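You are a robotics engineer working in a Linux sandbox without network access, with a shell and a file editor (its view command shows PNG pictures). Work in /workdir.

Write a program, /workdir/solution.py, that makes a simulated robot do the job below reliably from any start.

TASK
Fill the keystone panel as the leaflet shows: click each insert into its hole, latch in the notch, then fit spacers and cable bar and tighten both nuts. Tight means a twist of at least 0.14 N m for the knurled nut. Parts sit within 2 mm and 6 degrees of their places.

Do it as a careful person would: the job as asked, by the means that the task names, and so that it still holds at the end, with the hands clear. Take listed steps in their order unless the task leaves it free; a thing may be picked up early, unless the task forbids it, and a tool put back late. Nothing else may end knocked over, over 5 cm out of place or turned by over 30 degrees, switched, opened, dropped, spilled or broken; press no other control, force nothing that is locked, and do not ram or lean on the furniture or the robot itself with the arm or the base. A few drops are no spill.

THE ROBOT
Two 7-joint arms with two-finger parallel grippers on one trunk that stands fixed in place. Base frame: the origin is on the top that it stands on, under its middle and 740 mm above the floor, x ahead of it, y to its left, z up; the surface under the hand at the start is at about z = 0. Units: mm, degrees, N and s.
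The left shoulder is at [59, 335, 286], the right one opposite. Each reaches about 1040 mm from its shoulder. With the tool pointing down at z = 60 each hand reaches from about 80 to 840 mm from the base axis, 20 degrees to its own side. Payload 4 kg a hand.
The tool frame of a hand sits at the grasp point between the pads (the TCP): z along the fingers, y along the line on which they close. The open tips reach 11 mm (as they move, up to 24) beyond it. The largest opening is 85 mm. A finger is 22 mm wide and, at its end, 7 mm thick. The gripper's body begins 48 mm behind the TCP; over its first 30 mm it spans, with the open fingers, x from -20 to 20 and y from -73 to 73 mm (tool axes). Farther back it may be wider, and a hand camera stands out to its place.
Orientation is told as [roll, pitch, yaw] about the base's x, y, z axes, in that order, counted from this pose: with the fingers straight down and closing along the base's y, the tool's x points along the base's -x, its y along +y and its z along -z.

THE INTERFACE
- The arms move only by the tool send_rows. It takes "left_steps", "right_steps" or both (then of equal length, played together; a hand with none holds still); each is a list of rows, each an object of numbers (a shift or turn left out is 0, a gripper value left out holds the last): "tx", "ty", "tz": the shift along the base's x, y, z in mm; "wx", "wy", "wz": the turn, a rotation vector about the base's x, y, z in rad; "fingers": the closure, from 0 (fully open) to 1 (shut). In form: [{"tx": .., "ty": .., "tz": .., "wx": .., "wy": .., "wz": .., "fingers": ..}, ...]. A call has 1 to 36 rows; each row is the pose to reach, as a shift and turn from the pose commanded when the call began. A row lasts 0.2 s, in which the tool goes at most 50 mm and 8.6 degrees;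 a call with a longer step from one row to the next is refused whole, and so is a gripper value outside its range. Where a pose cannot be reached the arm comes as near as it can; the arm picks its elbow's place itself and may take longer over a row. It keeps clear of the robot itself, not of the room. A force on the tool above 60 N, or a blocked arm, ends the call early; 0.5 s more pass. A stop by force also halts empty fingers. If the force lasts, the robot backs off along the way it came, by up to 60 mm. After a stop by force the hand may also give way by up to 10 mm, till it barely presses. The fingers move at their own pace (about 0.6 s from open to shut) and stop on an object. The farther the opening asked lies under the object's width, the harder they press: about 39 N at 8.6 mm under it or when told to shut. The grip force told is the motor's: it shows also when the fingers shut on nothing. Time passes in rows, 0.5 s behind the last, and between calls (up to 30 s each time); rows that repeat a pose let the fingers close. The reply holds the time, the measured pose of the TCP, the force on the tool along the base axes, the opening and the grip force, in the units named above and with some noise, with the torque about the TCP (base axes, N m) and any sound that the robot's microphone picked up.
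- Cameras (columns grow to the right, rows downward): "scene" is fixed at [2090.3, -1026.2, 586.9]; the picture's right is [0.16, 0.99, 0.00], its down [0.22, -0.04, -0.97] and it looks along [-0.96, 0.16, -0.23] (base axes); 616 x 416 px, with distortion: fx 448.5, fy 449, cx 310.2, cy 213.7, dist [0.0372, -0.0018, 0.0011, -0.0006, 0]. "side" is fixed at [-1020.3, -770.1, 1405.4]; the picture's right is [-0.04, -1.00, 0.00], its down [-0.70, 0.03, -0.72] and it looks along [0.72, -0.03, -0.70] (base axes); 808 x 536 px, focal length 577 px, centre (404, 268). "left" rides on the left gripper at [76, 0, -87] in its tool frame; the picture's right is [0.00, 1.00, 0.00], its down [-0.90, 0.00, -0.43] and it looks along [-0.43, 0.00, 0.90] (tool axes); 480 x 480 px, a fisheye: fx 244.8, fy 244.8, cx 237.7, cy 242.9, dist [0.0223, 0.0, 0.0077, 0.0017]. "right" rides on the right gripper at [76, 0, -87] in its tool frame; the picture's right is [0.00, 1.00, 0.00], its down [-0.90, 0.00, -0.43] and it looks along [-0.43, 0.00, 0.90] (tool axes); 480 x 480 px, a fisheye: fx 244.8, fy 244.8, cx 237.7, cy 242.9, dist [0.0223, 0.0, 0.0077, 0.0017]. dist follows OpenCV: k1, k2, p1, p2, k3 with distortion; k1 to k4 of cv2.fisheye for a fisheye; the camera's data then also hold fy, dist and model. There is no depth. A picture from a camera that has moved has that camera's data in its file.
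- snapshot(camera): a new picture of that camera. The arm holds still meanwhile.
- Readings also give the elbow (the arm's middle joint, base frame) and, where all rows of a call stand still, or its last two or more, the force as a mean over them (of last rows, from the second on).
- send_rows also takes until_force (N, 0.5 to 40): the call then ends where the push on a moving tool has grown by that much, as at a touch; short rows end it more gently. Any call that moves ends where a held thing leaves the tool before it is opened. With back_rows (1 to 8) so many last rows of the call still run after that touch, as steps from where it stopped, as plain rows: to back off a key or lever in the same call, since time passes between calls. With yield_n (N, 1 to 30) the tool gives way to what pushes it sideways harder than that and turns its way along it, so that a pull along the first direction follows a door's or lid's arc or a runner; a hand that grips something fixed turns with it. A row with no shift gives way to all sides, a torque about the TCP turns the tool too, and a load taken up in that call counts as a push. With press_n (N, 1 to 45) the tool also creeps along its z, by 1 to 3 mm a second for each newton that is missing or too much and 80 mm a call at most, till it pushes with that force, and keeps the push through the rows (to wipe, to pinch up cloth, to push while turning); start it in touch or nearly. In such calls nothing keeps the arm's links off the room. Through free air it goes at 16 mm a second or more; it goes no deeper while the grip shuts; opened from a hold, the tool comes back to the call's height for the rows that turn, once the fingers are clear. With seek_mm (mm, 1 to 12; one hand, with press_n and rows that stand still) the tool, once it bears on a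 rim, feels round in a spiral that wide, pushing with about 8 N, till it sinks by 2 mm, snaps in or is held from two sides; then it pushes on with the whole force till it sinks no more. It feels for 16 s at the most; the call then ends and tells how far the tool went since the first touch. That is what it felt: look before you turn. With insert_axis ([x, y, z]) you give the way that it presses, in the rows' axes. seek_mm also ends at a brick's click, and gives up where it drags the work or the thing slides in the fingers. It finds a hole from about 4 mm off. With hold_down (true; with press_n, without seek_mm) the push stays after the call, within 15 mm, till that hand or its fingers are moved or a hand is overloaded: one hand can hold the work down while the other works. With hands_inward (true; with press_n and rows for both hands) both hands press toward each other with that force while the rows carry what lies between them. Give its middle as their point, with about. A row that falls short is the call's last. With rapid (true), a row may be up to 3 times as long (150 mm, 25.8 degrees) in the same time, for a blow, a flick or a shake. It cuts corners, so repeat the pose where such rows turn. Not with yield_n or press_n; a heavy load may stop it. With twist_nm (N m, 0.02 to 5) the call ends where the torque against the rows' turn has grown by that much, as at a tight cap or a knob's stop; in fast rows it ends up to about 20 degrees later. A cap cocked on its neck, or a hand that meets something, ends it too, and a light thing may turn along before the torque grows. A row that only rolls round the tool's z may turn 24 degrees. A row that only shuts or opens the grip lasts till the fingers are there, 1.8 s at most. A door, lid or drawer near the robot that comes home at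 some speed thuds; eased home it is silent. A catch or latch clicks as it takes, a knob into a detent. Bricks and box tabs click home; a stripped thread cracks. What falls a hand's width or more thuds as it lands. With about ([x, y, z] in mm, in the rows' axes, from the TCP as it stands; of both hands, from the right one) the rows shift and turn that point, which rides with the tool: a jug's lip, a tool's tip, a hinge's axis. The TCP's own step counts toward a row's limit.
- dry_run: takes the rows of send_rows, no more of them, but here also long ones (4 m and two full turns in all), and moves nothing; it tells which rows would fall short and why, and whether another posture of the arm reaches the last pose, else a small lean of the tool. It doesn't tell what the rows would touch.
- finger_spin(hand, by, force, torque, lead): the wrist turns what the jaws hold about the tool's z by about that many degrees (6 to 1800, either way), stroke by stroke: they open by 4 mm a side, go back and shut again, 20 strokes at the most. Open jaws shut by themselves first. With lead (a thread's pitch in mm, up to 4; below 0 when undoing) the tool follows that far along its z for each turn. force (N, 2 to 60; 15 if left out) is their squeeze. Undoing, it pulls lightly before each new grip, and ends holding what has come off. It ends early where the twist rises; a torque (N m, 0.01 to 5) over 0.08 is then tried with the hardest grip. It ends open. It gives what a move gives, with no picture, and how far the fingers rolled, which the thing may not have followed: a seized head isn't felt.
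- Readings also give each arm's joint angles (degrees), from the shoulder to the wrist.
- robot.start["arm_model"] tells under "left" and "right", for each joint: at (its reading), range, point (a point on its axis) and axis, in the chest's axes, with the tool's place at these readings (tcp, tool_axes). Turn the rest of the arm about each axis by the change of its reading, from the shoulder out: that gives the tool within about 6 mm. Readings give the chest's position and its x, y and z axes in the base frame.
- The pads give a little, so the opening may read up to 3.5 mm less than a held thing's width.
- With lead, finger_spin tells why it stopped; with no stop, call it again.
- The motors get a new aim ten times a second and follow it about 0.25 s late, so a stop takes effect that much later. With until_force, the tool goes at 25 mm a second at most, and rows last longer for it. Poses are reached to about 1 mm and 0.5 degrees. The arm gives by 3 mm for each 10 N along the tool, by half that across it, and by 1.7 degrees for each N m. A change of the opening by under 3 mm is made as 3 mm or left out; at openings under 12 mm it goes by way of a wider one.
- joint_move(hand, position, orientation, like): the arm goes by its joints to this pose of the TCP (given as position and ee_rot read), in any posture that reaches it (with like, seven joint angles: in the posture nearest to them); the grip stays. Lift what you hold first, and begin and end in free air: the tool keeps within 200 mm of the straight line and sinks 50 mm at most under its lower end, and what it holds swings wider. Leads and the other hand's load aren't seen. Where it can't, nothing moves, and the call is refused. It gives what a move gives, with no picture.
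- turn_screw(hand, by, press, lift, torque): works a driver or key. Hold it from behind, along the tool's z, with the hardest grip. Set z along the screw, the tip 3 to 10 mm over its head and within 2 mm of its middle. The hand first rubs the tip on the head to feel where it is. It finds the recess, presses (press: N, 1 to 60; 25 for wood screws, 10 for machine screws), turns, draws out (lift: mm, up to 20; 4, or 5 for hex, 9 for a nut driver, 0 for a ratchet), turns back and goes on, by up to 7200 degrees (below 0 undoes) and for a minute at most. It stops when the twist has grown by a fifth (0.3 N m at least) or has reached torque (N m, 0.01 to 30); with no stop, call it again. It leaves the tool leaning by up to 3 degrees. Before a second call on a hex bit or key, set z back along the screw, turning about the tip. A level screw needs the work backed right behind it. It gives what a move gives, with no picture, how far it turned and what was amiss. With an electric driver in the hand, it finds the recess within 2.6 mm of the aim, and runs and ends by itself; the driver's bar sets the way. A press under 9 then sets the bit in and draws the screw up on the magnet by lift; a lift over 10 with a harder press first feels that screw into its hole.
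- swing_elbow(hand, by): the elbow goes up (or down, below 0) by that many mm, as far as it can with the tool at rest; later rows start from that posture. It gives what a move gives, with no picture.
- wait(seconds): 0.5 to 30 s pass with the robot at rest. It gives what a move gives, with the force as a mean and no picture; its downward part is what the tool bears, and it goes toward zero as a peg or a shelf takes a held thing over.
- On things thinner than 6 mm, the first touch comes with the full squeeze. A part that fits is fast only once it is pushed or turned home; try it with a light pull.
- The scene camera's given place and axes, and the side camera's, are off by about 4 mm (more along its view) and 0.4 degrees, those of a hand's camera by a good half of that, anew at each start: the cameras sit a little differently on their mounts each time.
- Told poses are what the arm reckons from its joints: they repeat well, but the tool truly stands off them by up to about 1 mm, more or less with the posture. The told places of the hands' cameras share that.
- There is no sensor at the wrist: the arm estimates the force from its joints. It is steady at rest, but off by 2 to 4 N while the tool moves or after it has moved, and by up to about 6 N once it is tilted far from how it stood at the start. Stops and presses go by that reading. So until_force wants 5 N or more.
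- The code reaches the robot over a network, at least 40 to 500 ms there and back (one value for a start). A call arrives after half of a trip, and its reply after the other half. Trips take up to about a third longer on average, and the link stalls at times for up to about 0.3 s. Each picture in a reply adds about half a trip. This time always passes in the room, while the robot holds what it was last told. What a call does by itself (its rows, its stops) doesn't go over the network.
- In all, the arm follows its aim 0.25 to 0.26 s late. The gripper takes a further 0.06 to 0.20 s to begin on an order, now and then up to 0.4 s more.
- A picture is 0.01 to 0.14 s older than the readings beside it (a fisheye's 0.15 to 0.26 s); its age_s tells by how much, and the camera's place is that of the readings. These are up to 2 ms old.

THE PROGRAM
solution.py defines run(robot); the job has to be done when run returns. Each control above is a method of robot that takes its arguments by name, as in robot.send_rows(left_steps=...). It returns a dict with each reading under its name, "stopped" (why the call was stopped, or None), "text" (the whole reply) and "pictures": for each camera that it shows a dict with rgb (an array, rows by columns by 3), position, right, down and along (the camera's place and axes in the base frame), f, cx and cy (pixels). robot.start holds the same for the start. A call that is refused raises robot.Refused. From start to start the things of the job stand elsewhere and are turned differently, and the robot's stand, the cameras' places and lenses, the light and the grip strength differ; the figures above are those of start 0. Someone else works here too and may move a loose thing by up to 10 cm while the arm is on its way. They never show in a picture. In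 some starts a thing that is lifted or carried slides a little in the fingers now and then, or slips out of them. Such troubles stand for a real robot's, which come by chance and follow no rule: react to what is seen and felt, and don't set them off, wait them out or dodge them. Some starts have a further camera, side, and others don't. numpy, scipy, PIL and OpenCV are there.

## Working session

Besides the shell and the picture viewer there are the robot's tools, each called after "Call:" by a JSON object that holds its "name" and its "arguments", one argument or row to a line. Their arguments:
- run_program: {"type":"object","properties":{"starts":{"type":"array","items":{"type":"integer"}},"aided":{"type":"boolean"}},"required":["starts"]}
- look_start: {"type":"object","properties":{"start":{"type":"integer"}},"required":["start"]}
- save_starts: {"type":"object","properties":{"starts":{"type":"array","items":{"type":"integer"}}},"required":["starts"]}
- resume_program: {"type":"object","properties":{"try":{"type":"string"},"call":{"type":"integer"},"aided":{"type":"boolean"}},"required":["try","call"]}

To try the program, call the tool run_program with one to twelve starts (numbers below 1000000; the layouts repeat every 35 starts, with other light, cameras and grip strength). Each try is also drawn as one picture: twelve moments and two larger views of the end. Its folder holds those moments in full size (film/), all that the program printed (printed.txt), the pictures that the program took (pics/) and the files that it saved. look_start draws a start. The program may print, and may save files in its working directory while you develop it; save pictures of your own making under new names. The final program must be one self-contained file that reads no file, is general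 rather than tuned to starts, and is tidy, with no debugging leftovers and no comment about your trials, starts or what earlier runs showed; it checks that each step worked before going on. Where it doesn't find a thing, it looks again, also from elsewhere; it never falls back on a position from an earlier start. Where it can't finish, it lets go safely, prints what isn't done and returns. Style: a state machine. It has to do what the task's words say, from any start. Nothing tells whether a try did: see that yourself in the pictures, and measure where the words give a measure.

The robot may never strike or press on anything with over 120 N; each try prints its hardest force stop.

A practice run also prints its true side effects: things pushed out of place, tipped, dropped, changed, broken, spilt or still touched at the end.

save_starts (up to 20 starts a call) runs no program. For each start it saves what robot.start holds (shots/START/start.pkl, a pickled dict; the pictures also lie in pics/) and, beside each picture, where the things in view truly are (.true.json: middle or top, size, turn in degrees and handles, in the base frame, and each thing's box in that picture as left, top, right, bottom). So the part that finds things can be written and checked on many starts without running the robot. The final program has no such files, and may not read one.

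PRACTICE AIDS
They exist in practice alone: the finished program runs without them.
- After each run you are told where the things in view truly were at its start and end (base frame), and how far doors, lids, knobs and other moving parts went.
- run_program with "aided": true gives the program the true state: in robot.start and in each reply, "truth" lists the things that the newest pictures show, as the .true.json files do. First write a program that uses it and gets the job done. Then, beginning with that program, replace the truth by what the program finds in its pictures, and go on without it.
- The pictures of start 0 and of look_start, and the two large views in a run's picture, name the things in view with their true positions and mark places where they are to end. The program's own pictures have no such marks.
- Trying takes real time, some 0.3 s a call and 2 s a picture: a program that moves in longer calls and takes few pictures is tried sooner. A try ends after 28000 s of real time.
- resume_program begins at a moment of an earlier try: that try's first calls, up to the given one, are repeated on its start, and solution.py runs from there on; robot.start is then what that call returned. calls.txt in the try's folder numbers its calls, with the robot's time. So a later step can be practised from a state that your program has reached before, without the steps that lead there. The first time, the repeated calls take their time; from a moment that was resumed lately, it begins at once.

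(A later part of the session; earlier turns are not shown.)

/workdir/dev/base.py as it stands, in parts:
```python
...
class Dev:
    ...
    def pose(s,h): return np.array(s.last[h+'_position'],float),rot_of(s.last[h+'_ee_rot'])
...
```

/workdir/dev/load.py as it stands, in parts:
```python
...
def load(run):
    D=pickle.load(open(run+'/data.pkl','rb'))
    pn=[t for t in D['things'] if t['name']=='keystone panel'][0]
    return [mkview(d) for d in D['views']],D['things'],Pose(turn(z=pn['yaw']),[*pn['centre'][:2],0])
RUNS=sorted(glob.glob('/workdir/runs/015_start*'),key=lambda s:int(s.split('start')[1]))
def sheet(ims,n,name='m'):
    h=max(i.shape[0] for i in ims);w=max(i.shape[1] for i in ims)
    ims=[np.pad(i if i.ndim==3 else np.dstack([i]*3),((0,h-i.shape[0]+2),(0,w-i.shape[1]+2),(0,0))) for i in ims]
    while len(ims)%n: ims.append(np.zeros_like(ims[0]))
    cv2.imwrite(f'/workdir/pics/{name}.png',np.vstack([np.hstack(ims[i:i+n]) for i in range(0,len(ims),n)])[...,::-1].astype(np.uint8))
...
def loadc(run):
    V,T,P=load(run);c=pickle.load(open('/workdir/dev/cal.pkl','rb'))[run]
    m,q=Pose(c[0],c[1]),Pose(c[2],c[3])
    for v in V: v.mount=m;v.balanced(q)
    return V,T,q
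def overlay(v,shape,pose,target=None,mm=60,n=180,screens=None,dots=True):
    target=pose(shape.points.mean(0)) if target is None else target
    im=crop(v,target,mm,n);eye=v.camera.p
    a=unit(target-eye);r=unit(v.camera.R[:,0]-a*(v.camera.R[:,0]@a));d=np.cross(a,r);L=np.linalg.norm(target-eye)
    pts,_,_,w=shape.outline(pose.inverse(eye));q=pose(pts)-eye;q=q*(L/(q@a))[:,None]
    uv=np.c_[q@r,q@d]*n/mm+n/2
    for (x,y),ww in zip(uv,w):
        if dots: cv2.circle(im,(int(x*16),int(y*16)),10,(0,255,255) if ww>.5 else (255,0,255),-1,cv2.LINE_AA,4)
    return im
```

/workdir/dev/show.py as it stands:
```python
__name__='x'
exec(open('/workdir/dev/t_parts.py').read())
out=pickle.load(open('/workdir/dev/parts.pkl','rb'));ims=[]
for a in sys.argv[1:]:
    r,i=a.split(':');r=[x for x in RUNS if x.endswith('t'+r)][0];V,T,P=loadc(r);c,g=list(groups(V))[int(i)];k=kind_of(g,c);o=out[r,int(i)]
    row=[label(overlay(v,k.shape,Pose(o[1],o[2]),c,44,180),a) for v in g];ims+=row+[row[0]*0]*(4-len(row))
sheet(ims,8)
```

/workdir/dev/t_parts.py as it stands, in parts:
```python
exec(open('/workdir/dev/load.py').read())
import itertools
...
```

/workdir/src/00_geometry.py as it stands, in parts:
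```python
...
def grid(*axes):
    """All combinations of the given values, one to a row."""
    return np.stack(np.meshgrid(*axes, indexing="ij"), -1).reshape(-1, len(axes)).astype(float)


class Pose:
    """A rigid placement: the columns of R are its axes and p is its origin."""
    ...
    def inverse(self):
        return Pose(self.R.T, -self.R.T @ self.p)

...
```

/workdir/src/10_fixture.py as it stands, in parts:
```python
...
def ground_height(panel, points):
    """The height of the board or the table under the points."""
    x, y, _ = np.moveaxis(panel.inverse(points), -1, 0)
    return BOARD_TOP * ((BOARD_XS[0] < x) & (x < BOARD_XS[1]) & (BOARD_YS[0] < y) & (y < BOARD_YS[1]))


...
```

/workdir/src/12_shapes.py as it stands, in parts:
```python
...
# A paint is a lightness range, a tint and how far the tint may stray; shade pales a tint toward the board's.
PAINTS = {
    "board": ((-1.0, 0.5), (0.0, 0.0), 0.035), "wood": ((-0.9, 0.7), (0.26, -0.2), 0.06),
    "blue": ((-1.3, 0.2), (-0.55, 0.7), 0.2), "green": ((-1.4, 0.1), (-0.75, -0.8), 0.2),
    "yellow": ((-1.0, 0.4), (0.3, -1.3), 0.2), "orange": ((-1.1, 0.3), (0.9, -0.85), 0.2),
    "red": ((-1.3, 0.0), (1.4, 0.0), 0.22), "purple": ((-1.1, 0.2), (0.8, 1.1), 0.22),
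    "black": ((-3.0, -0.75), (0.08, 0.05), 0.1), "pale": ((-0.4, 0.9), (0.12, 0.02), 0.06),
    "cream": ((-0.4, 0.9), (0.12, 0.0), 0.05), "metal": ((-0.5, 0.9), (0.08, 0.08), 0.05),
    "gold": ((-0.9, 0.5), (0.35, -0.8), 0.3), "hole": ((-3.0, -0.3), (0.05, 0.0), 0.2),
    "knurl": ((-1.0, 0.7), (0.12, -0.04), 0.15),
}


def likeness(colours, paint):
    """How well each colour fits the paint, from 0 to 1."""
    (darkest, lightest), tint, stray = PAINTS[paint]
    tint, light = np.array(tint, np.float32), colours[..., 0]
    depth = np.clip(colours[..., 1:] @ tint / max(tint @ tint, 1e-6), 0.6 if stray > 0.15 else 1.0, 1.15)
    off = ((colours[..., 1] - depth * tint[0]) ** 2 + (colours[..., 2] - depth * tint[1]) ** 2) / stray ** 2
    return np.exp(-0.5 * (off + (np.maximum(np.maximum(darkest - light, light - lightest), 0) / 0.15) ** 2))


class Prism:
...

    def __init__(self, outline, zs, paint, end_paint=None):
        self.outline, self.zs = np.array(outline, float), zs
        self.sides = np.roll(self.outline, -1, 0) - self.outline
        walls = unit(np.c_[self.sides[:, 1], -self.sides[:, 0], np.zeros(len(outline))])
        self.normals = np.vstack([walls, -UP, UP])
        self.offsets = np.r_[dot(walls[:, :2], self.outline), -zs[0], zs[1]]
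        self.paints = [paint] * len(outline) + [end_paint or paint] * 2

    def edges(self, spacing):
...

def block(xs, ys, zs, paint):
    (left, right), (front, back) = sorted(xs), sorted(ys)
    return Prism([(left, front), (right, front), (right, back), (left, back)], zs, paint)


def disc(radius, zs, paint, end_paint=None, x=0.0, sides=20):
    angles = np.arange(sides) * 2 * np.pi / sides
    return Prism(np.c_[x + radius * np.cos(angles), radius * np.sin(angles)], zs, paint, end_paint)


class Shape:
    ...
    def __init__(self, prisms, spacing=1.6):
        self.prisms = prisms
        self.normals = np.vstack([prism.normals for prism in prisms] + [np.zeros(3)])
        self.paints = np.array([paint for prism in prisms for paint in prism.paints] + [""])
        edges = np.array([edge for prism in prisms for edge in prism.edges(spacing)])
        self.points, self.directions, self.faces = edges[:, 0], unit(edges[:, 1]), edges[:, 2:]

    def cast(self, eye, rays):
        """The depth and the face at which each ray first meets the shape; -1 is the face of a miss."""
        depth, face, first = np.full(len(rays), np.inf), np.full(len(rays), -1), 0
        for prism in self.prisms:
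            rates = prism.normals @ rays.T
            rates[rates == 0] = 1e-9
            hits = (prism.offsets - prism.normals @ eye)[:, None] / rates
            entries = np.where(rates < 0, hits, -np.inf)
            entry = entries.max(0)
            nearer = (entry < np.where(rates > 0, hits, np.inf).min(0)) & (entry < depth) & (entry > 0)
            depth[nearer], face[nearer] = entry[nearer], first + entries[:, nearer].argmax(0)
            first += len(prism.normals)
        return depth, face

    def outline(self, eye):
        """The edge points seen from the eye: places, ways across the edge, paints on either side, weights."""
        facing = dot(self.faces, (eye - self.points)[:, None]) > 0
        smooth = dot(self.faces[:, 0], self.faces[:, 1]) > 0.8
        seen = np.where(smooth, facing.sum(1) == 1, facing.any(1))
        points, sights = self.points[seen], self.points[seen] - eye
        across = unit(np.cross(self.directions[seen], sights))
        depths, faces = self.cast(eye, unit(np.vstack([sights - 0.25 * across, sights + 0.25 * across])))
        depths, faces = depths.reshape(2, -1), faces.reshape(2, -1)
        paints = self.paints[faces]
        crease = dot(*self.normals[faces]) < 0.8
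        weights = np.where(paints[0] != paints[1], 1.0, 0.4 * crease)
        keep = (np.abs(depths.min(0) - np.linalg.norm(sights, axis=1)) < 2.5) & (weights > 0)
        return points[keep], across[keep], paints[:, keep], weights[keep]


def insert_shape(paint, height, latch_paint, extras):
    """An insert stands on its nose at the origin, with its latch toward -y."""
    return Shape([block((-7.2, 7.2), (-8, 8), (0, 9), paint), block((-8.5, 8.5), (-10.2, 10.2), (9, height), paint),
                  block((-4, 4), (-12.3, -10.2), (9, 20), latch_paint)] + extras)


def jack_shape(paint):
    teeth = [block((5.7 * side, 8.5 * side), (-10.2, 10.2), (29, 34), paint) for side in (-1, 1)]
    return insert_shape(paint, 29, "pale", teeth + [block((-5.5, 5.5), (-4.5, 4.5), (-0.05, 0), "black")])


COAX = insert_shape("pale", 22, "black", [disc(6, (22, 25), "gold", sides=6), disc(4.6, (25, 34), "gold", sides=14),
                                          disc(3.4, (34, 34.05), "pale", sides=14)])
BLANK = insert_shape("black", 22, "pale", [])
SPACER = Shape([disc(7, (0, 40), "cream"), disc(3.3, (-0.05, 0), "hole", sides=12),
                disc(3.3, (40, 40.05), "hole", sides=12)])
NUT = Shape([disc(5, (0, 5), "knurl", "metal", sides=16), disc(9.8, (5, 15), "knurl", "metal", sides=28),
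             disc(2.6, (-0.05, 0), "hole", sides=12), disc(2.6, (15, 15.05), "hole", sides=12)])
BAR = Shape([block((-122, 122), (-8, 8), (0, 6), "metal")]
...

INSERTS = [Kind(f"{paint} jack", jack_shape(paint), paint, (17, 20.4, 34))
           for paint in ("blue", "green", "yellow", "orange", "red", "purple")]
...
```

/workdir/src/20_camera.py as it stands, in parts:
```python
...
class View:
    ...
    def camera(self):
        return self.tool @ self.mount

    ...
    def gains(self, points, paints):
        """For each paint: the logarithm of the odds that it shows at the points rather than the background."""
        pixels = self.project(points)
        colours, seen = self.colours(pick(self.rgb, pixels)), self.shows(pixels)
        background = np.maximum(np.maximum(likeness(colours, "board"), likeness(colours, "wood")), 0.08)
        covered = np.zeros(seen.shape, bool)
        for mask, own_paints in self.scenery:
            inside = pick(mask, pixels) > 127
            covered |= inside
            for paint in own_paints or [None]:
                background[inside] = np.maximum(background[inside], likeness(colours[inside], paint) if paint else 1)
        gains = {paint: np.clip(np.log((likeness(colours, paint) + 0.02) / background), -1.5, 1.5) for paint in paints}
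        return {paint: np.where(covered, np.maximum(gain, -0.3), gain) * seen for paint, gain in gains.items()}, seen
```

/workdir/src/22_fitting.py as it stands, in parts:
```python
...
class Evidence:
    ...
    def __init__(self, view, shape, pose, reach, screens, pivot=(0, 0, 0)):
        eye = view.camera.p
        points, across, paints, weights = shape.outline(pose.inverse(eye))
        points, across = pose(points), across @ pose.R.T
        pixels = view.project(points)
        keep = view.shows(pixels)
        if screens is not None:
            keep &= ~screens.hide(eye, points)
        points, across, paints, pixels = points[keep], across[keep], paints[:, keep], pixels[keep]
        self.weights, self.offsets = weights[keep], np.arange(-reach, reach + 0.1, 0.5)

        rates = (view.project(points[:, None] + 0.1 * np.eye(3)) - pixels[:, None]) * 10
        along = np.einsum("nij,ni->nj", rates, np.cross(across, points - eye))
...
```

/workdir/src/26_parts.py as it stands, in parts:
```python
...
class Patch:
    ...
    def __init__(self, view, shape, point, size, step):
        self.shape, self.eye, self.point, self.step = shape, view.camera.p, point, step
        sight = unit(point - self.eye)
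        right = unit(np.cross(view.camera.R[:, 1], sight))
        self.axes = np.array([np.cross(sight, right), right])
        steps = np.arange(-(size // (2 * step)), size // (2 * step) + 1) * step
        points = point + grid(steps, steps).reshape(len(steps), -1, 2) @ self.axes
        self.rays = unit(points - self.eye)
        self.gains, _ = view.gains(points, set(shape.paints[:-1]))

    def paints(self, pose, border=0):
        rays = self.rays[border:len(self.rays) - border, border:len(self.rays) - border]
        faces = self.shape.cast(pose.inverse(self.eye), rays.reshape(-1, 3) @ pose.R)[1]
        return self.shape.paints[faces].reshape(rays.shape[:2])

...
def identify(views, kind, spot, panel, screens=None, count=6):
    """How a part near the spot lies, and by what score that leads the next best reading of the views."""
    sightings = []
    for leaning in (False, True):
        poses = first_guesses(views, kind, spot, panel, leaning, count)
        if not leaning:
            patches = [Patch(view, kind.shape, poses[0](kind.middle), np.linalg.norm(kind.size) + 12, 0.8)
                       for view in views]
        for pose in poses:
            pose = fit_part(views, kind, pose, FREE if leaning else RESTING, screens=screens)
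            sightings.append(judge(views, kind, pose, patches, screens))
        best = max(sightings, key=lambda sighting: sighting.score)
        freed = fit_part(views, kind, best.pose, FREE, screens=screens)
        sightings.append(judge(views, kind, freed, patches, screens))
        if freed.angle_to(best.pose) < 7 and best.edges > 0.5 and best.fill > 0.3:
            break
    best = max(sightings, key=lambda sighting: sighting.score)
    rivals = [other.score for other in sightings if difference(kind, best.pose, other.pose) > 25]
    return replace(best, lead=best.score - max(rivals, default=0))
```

```bash
cd /workdir; python3 - <<'EOF'
s=open('/workdir/src/12_shapes.py').read()
a=s.index("PAINTS = {");b=s.index("def likeness")
s=s[:a]+'''PAINTS = {
    "board": ((-1.0, 0.5), (0.0, 0.0), 0.035), "wood": ((-0.9, 0.7), (0.26, -0.2), 0.055),
    "blue": ((-1.2, 0.1), (-0.33, 0.65), 0.16), "green": ((-1.3, 0.1), (-0.57, -0.66), 0.16),
    "yellow": ((-1.0, 0.3), (0.3, -1.3), 0.16), "orange": ((-1.1, 0.2), (0.82, -0.65), 0.13),
    "red": ((-1.4, 0.0), (1.19, 0.0), 0.16), "purple": ((-1.1, 0.2), (0.61, 0.78), 0.16),
    "gold": ((-1.0, 0.3), (0.38, -0.75), 0.13), "black": ((-3.0, -0.65), (0.1, 0.05), 0.07),
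    "pale": ((-0.5, 0.9), (0.11, 0.0), 0.055), "cream": ((-0.4, 0.9), (0.12, 0.0), 0.055),
    "metal": ((-0.4, 0.9), (0.1, 0.04), 0.05), "knurl": ((-0.8, 0.7), (0.13, -0.02), 0.1),
    "hole": ((-3.0, -0.3), (0.08, 0.0), 0.1), "bore": ((-3.0, -0.7), (0.14, 0.0), 0.12),
}
TELLING = {"knurl": 0.25, "bore": 4.0, "hole": 2.0}


'''+s[b:]
s=s.replace("0.6 if stray > 0.15 else 1.0, 1.15)","0.65 if stray > 0.125 else 1.0, 1.3)")
s=s.replace("block((-7.2, 7.2), (-8, 8), (0, 9), paint), block((-8.5, 8.5), (-10.2, 10.2), (9, height), paint),\n                  block((-4, 4), (-12.3, -10.2), (9, 20), latch_paint)","block((-7, 7), (-8, 8), (0, 8.5), paint), block((-8.3, 8.3), (-9.8, 9.8), (8.5, height), paint),\n                  block((-3.8, 3.8), (-12.3, -9.8), (8.5, 20.5), latch_paint)")
s=s.replace("block((5.7 * side, 8.5 * side), (-10.2, 10.2), (29, 34), paint)","block((4.7 * side, 8.3 * side), (-9.8, 9.8), (29.6, 33.8), paint)").replace('insert_shape(paint, 29, "pale", teeth + [block((-5.5, 5.5), (-4.5, 4.5), (-0.05, 0), "black")])','insert_shape(paint, 29.6, "pale", teeth + [block((-5.5, 5.5), (-3.8, 4.2), (-0.05, 0), "black")])')
s=s.replace("disc(6, (22, 25)","disc(5.6, (22, 25)").replace("disc(3.3, (-0.05, 0)","disc(3.1, (-0.05, 0)").replace("disc(3.3, (40, 40.05)","disc(3.1, (40, 40.05)")
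s=s.replace('disc(9.8, (5, 15)','disc(9.3, (5, 15)').replace('disc(2.6, (-0.05, 0), "hole", sides=12), disc(2.6, (15, 15.05), "hole"','disc(2.5, (-0.05, 0), "bore", sides=12), disc(2.5, (15, 15.05), "bore"')
s=s.replace("(17, 20.4, ","(16.6, 20, ")
s=s.replace('''0.4 * crease)
''','''0.4 * crease)
        weights *= np.where((paints == "knurl").any(0) & (paints == "").any(0), 0.4, 1.0) + (paints == "bore").any(0)
''')
open('/workdir/src/12_shapes.py','w').write(s)
s=open('/workdir/src/20_camera.py').read()
s=s.replace("{paint: np.where(covered, np.maximum(gain, -0.3), gain) * seen for paint, gain in gains.items()}, seen","{paint: np.where(covered, np.maximum(gain, -0.3), gain) * seen * TELLING.get(paint, 1)\n                for paint, gain in gains.items()}, seen")
open('/workdir/src/20_camera.py','w').write(s)
s=open('/workdir/src/26_parts.py').read()
s=s.replace("best.edges > 0.5 and best.fill > 0.3","best.edges > 0.33 and best.fill > 0.3")
open('/workdir/src/26_parts.py','w').write(s)
EOF
OMP_NUM_THREADS=1 python3 dev/t_parts.py 2 > /tmp/a.txt & OMP_NUM_THREADS=1 python3 dev/t_parts.py 3; wait; cat /tmp/a.txt
```

```text
blanking insert 12 score,edges,fill,lead,time med [843.54   0.5    1.06 146.45   0.3 ] min [-449.14    0.01   -1.5    39.68    0.29] |e| med [0.73 0.29 0.44]
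blue jack 12 score,edges,fill,lead,time med [1453.27    0.54    1.36  142.92    0.47] min [1349.89    0.49    1.3    84.33    0.45] |e| med [0.5  0.47 0.22]
coax coupler 12 score,edges,fill,lead,time med [911.41   0.56   1.18 137.14   0.5 ] min [835.63   0.5    1.15 113.1    0.47] |e| med [0.63 0.54 0.59]
green jack 12 score,edges,fill,lead,time med [1430.7     0.51    1.32  144.58    0.46] min [1270.06    0.4     1.2    62.98    0.31] |e| med [0.41 0.36 0.3 ]
nut 24 score,edges,fill,lead,time med [804.06   0.62   1.32 233.09   0.23] min [319.59   0.28   0.46  18.9    0.16] |e| med [0.54 0.45 0.38]
orange jack 12 score,edges,fill,lead,time med [1404.38    0.52    1.36  142.9     0.46] min [1216.42    0.42    1.19   85.69    0.31] |e| med [0.43 0.41 0.36]
purple jack 12 score,edges,fill,lead,time med [1445.08    0.54    1.39  139.28    0.48] min [1238.4     0.48    1.25   88.93    0.45] |e| med [0.4  0.5  0.36]
red jack 12 score,edges,fill,lead,time med [1454.18    0.54    1.38  152.23    0.48] min [1348.17    0.49    1.32  115.6     0.31] |e| med [0.58 0.61 0.27]
spacer 24 score,edges,fill,lead,time med [912.27   0.64   1.3  802.46   0.16] min [733.59   0.52   1.02 509.13   0.14] |e| med [0.65 0.4  0.22]
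yellow jack 12 score,edges,fill,lead,time med [1131.12    0.57    1.31   81.72    0.45] min [1070.23    0.51    1.27   34.9     0.44] |e| med [0.64 0.51 0.5 ]
t77 0 blanking insert [470.94   0.78   0.    43.26] [-3.59  2.29  5.  ] 61 180 views 1
t86 9 nut [319.59   0.28   0.46  18.9 ] [-2.7  -2.83 -1.36] 41 90 views 3
100 2 blanking insert [-449.14    0.01   -1.5   190.86] [1.27 5.39 3.17] 174 90 views 2
104 8 nut [402.39   0.29   0.73  42.44] [-1.58 -1.85  0.46] 139 51 views 3
blanking insert 12 score,edges,fill,lead,time med [897.32   0.5    1.17 125.32   0.21] min [-449.14    0.01   -1.5     6.75    0.2 ] |e| med [0.67 0.37 0.62]
blue jack 12 score,edges,fill,lead,time med [1437.1     0.54    1.36  121.49    0.32] min [1377.86    0.49    1.33   63.5     0.3 ] |e| med [0.39 0.47 0.25]
coax coupler 12 score,edges,fill,lead,time med [942.05   0.59   1.19 125.19   0.34] min [819.02   0.53   1.11 100.42   0.33] |e| med [0.63 0.52 0.54]
green jack 12 score,edges,fill,lead,time med [1446.52    0.53    1.39  129.18    0.32] min [1385.55    0.46    1.28   85.14    0.3 ] |e| med [0.45 0.41 0.32]
nut 24 score,edges,fill,lead,time med [846.17   0.63   1.39 218.     0.16] min [356.69   0.31   0.47  10.01   0.15] |e| med [0.51 0.64 0.44]
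orange jack 12 score,edges,fill,lead,time med [1394.74    0.5     1.37  119.24    0.32] min [1199.8     0.4     1.19   85.69    0.3 ] |e| med [0.3  0.53 0.3 ]
purple jack 12 score,edges,fill,lead,time med [1498.01    0.56    1.4   157.39    0.33] min [1331.46    0.45    1.3    68.66    0.31] |e| med [0.43 0.43 0.36]
red jack 12 score,edges,fill,lead,time med [1476.79    0.55    1.39  158.17    0.32] min [1410.38    0.52    1.36   62.45    0.3 ] |e| med [0.61 0.57 0.35]
spacer 24 score,edges,fill,lead,time med [930.37   0.65   1.44 676.01   0.11] min [748.     0.46   1.11 401.25   0.1 ] |e| med [0.72 0.42 0.24]
yellow jack 12 score,edges,fill,lead,time med [1146.41    0.59    1.34   78.19    0.31] min [1100.36    0.53    1.26   29.42    0.3 ] |e| med [0.53 0.47 0.44]
t74 1 blanking insert [715.27   0.39   1.     6.75] [-0.58  1.44  2.48] 1 90 views 2
t76 9 nut [395.27   0.43   0.47  21.7 ] [-0.25  0.62  2.91] 102 46 views 2
t77 0 blanking insert [470.94   0.78   0.    43.26] [-3.59  2.29  5.  ] 61 180 views 1
t86 9 nut [356.69   0.31   0.52  10.01] [-0.35 -4.03 -0.84] 46 90 views 2
t86 11 nut [909.97   0.72   1.54 184.56] [-1.28 -0.13 -2.81] 2 0 views 2
100 2 blanking insert [-449.14    0.01   -1.5   190.86] [1.27 5.39 3.17] 174 90 views 2
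104 8 nut [385.8    0.38   0.47  45.29] [1.35 1.44 3.08] 125 51 views 2
```

```bash
cd /workdir; python3 - <<'EOF'
s=open('/workdir/src/12_shapes.py').read()
s=s.replace('"knurl": ((-0.8, 0.7), (0.13, -0.02), 0.1)','"mirror": ((-0.8, 0.7), (0.15, -0.05), 0.11)').replace('{"knurl": 0.25,','{"mirror": 0.3,')
s=s.replace('''    def cast(self''','''    def paints_at(self, pose):
        """The faces' paints: bare steel looks grey where it faces up, and mirrors the ground elsewhere."""
        steel = np.where(self.normals @ pose.R[2] > 0.45, "metal", "mirror")
        return np.where(self.paints == "steel", steel, self.paints)

    def cast(self''')
s=s.replace('''    def outline(self, eye):
        """The edge points seen from the eye: places, ways across the edge, paints on either side, weights."""
''','''    def outline(self, pose, eye):
        """The edge points seen from the eye: places, ways across the edge, paints on either side, weights."""
        eye = pose.inverse(eye)
''')
s=s.replace("paints = self.paints[faces]","paints = self.paints_at(pose)[faces]").replace('(paints == "knurl")','(paints == "mirror")')
s=s.replace("return points[keep], across[keep], paints","return pose(points[keep]), across[keep] @ pose.R.T, paints")
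s=s.replace('"knurl", "metal", sides','"steel", sides')
s=s.replace('''        edges = np.array([edge''','''        self.palette = set(self.paints_at(Pose())[:-1])
        edges = np.array([edge''')
s=s.replace("def __init__(self, outline, zs, paint, end_paint=None):\n        self.outline, self.zs = np.array(outline, float), zs","def __init__(self, outline, zs, paint):\n        self.outline, self.zs, self.paint = np.array(outline, float), zs, paint")
s=s.replace("        self.paints = [paint] * len(outline) + [end_paint or paint] * 2\n","").replace("[paint for prism in prisms for paint in prism.paints]","[prism.paint for prism in prisms for _ in prism.normals]")
s=s.replace("paint, end_paint=None, x=0.0","paint, x=0.0").replace("zs, paint, end_paint)","zs, paint)")
open('/workdir/src/12_shapes.py','w').write(s)
s=open('/workdir/src/22_fitting.py').read()
s=s.replace("shape.outline(pose.inverse(eye))\n        points, across = pose(points), across @ pose.R.T\n","shape.outline(pose, eye)\n").replace('"knurl"','"mirror"')
open('/workdir/src/22_fitting.py','w').write(s)
s=open('/workdir/src/26_parts.py').read()
s=s.replace("set(shape.paints[:-1])","shape.palette").replace("self.shape.paints[faces]","self.shape.paints_at(pose)[faces]")
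open('/workdir/src/26_parts.py','w').write(s)
s=open('/workdir/dev/load.py').read()
s=s.replace("shape.outline(pose.inverse(eye));q=pose(pts)-eye","shape.outline(pose,eye);q=pts-eye")
open('/workdir/dev/load.py','w').write(s)
EOF
OMP_NUM_THREADS=1 python3 dev/t_parts.py 2 nut;OMP_NUM_THREADS=1 python3 dev/t_parts.py 3 nut; OMP_NUM_THREADS=1 python3 dev/t_parts.py 4 nut; python3 dev/show.py 76:9 80:10 86:9 92:11 104:8 86:11
```

```text
nut 24 score,edges,fill,lead,time med [848.87   0.63   1.4  215.01   0.18] min [346.08   0.29   0.54  16.64   0.17] |e| med [0.56 0.66 0.36]
t76 9 nut [346.08   0.29   0.54  16.64] [-2.02  4.2  -0.14] 46 46 views 2
t86 11 nut [932.88   0.73   1.6  196.79] [-1.29 -0.13 -2.81] 2 0 views 2
104 8 nut [386.52   0.31   0.8   16.94] [0.66 3.98 0.2 ] 90 51 views 2
nut 24 score,edges,fill,lead,time med [818.85   0.63   1.32 240.44   0.26] min [448.75   0.36   0.71  57.6    0.18] |e| med [0.51 0.41 0.42]
nut 24 score,edges,fill,lead,time med [804.28   0.61   1.35 226.51   0.34] min [425.98   0.33   0.72  18.84   0.19] |e| med [0.39 0.48 0.39]
```

View /workdir/pics/m.png

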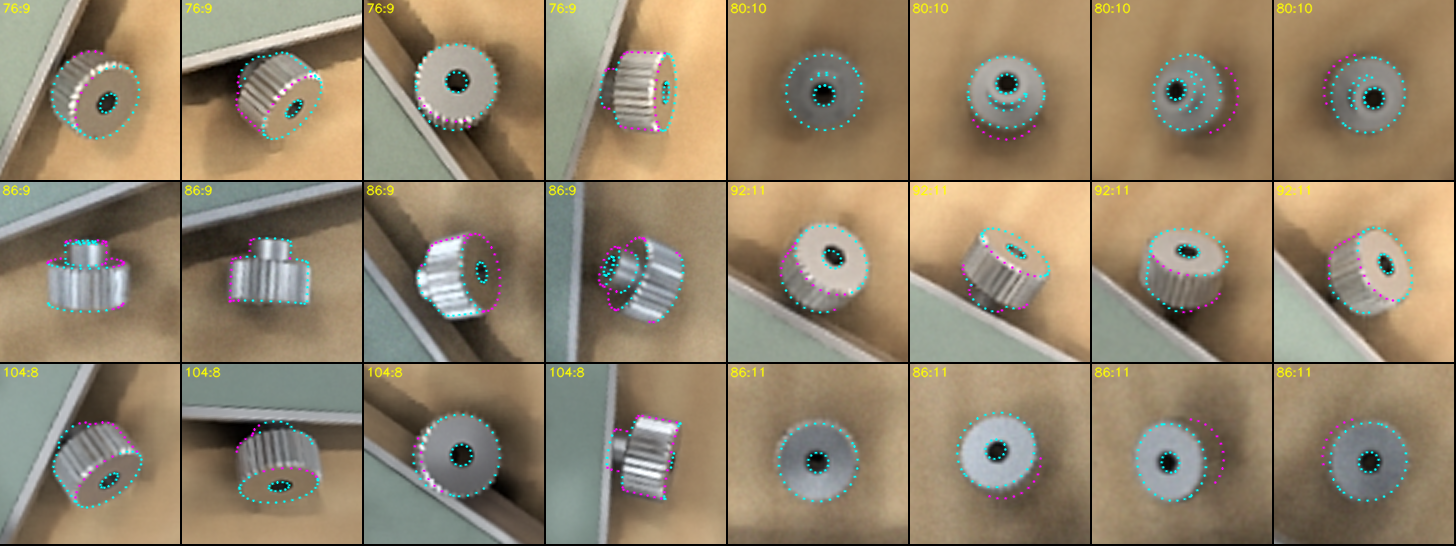

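```bash
cd /workdir; cat > src/28_survey.py <<'EOF'


# ---------------------------------------------------------------- finding the parts

def paint_maps(views, panel, places, paints, heights):
    """For each paint: how strongly the views agree that it stands over each of the places."""
    ground, maps = ground_height(panel, places)[..., None] * UP, {}
    for height in heights:
        points = places + ground + height * UP
        sums, weights = {paint: 0.0 for paint in paints}, 0.05
        for view in views:
            offsets = view.camera.p - points
            weight = np.clip(2.2 - np.hypot(offsets[..., 0], offsets[..., 1]) / offsets[..., 2] * 1.5, 0, 1)
            near = weight > 0
            if near.any():
                gains, seen = view.gains(points[near], paints)
                weight[near] *= seen
                weights = weights + weight
                for paint in paints:
                    spread = np.zeros(weight.shape)
                    spread[near] = gains[paint]
                    sums[paint] = sums[paint] + spread * weight
        for paint in paints:
            blurred = cv2.GaussianBlur((sums[paint] - 0.05) / weights, (0, 0), 1.5)
            maps[paint] = np.maximum(maps.get(paint, -np.inf), blurred)
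    return maps


def peaks(strength, places, count):
    """The places of the highest peaks, at least 20 mm apart."""
    strength, found = strength.copy(), []
    while len(found) < count and strength.max() > 0.1:
        found.append(places.reshape(-1, 3)[strength.argmax()])
        strength[np.linalg.norm(places - found[-1], axis=-1) < 20] = -np.inf
    return found
EOF
cat > dev/t_survey.py <<'EOF'
exec(open('/workdir/dev/load.py').read())
ims=[]
for r in RUNS:
    V,T,P=loadc(r);S=[v for v in V if v.tag=='survey'];t0=time.time()
    xs,ys=np.arange(-420,421,2.5),np.arange(-190,176,2.5)
    pl=P(grid(xs,ys,[0]).reshape(len(xs),-1,3))
    m=paint_maps(S,P,pl,['blue','green','yellow','orange','red','purple','black'],[12]);m.update(paint_maps(S,P,pl,['pale'],[8,15,28]))
    C=np.array([t['centre'] for t in T]);o=f'{r[-3:]} {time.time()-t0:.1f}'
    for p in m:
        o+=f' | {p}'
        for q in peaks(m[p],pl,9 if p=='pale' else 3):
            d=np.linalg.norm(C[:,:2]-q[:2],axis=1);v=m[p][(pl==q).all(-1)][0]
            o+=f" {v:.2f}{T[d.argmin()]['name'].split()[-1][0] if d.min()<22 else '?'}"+(f"{d.min():.0f}" if d.min()<22 else str(P.inverse(q)[:2].round().astype(int)))
    print(o)
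    ims.append(np.clip(np.dstack([np.max([m[k] for k in list(m)[:6]],0),m['pale'],m['black']])*85+127,0,255).transpose(1,0,2)[::-1])
sheet(ims,4)
EOF
OMP_NUM_THREADS=1 python3 dev/t_survey.py
```

```text
t74 0.3 | blue 1.46j3 | green 1.44j10 1.11j11 | yellow 1.42j2 | orange 1.45j6 0.92j14 | red 1.47j1 0.59j19 | purple 1.45j4 0.36j17 | black 1.41i2 | pale 1.43?[-55 138] 1.42?[-83 138] 1.42?[ 58 138] 1.42?[ 83 138] 1.42b9 1.38?[-28 135] 1.37b14 1.36?[ 35 138] 1.35s7
t76 0.3 | blue 1.47j0 | green 1.45j4 1.12j16 | yellow 1.39j1 | orange 1.44j2 0.29j19 | red 1.47j4 0.77j16 | purple 1.47j5 0.85j16 | black 1.40i2 0.25?[-45 -32] | pale 1.21?[-32 135] 1.20?[-80 137] 1.20?[-100  135] 1.20?[-58 137] 1.17?[100 135] 1.17b12 1.14?[ 80 137] 1.12n2 1.07?[ 60 137]
t77 0.3 | blue 1.46j4 0.75j16 | green 1.41j12 1.01j11 | yellow 1.38j1 | orange 1.47j7 1.27j14 | red 1.47j3 | purple 1.43j8 1.27j13 | black | pale 1.42?[ 60 138] 1.41?[ 83 138] 1.41?[-58 138] 1.40b7 1.39?[ 33 135] 1.39b14 1.38?[-38 135] 1.38?[-78 138] 1.36?[103 135]
t80 0.3 | blue 1.47j1 0.23j19 | green 1.46j2 | yellow 1.39j1 | orange 1.46j2 | red 1.46j2 0.21j18 | purple 1.45j3 0.43j17 | black 1.39i1 | pale 1.44?[-57 138] 1.44?[-82 138] 1.44?[ 83 138] 1.43?[ 57 138] 1.42b8 1.42?[-28 138] 1.41?[ 35 138] 1.41b12 1.39?[-102  135]
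t84 0.3 | blue 1.44j2 | green 1.46j6 1.03j14 | yellow 1.42j2 | orange 1.44j6 0.83j14 | red 1.46j8 1.22j13 | purple 1.47j6 1.06j15 | black 1.27i2 | pale 1.42?[-80 135] 1.41?[-60 137] 1.39b4 1.38?[ 78 140] 1.38?[-40 135] 1.38?[ 42 135] 1.37?[-100  135] 1.37b21 1.33?[ 97 135]
t86 0.3 | blue 1.47j6 1.15j14 | green 1.43j2 0.48j19 | yellow 1.41j1 | orange 1.46j4 0.78j16 | red 1.47j4 0.84j16 | purple 1.45j8 0.98j13 | black 1.41i1 0.14c11 0.10?[-43 -32] | pale 1.43?[-82 138] 1.43?[-55 138] 1.42?[ 82 138] 1.41?[ 60 138] 1.39b12 1.37?[ 40 135] 1.37?[-33 138] 1.37?[-103  135] 1.36b11
t90 0.3 | blue 1.46j4 0.84j16 | green 1.46j1 | yellow 1.40j1 | orange 1.44j2 0.27j19 | red 1.46j5 1.14j15 | purple 1.46j5 0.97j16 | black 1.36i3 0.15?[-13 -33] 0.14?[ 22 -32] | pale 1.42?[-80 138] 1.42?[-58 138] 1.40?[ 57 138] 1.40b10 1.39?[ 82 138] 1.38?[-30 138] 1.36?[ 22 135] 1.36?[-100  135] 1.32?[103 135]
t92 0.3 | blue 1.46j4 0.50j17 | green 1.45j3 0.54j18 | yellow 1.41j1 | orange 1.45j3 0.50j18 | red 1.45j3 0.34j18 0.16?[225 -22] | purple 1.47j4 0.81j16 | black 1.42i1 | pale 1.41?[ 85 138] 1.40?[ 60 138] 1.39?[-98 135] 1.37?[-60 138] 1.35?[ 40 135] 1.35b19 1.32?[-40 135] 1.31b8 1.29n2
t94 0.3 | blue 1.46j2 0.67j18 | green 1.46j1 0.33j19 | yellow 1.39j2 | orange 1.46j2 0.17j18 | red 1.47j1 0.11j19 | purple 1.47j2 0.43j18 | black 1.44i1 | pale 1.41?[ 83 138] 1.41?[-57 138] 1.41?[ 60 138] 1.41?[-82 138] 1.40b13 1.39?[-35 135] 1.38b17 1.38?[-102  135] 1.37?[ 38 138]
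t95 0.3 | blue 1.45j6 1.25j15 | green 1.46j3 0.94j18 | yellow 1.40j2 | orange 1.45j4 | red 1.18j11 1.09j10 | purple 1.46j5 0.96j16 | black 1.46i1 | pale 1.43?[-80 138] 1.43?[-58 138] 1.43?[ 83 138] 1.43?[ 60 138] 1.42?[ 25 138] 1.41?[-38 138] 1.41b17 1.41?[-103  135] 1.40b4
100 0.3 | blue 1.47j4 0.49j17 | green 1.41j1 | yellow 1.40j2 | orange 1.46j1 | red 1.47j7 1.16j13 | purple 1.44j2 0.40j18 | black 1.42i1 | pale 1.42?[ 60 138] 1.41?[ 80 138] 1.41?[-58 138] 1.39?[-80 138] 1.36?[-100  135] 1.35?[100 135] 1.35?[-30 135] 1.35?[ 40 135] 1.34b0
104 0.3 | blue 1.44j4 0.77j16 | green 1.45j4 0.52j17 | yellow 1.39j3 | orange 1.45j4 0.35j17 | red 1.47j3 0.28j17 | purple 1.45j3 0.76j17 | black 1.43i1 0.22?[-80 127] | pale 1.41?[ 60 137] 1.40?[-55 137] 1.40?[ 83 137] 1.39?[-80 137] 1.38b15 1.36b6 1.36?[-35 140] 1.35?[ 28 140] 1.34?[-100  135]
```

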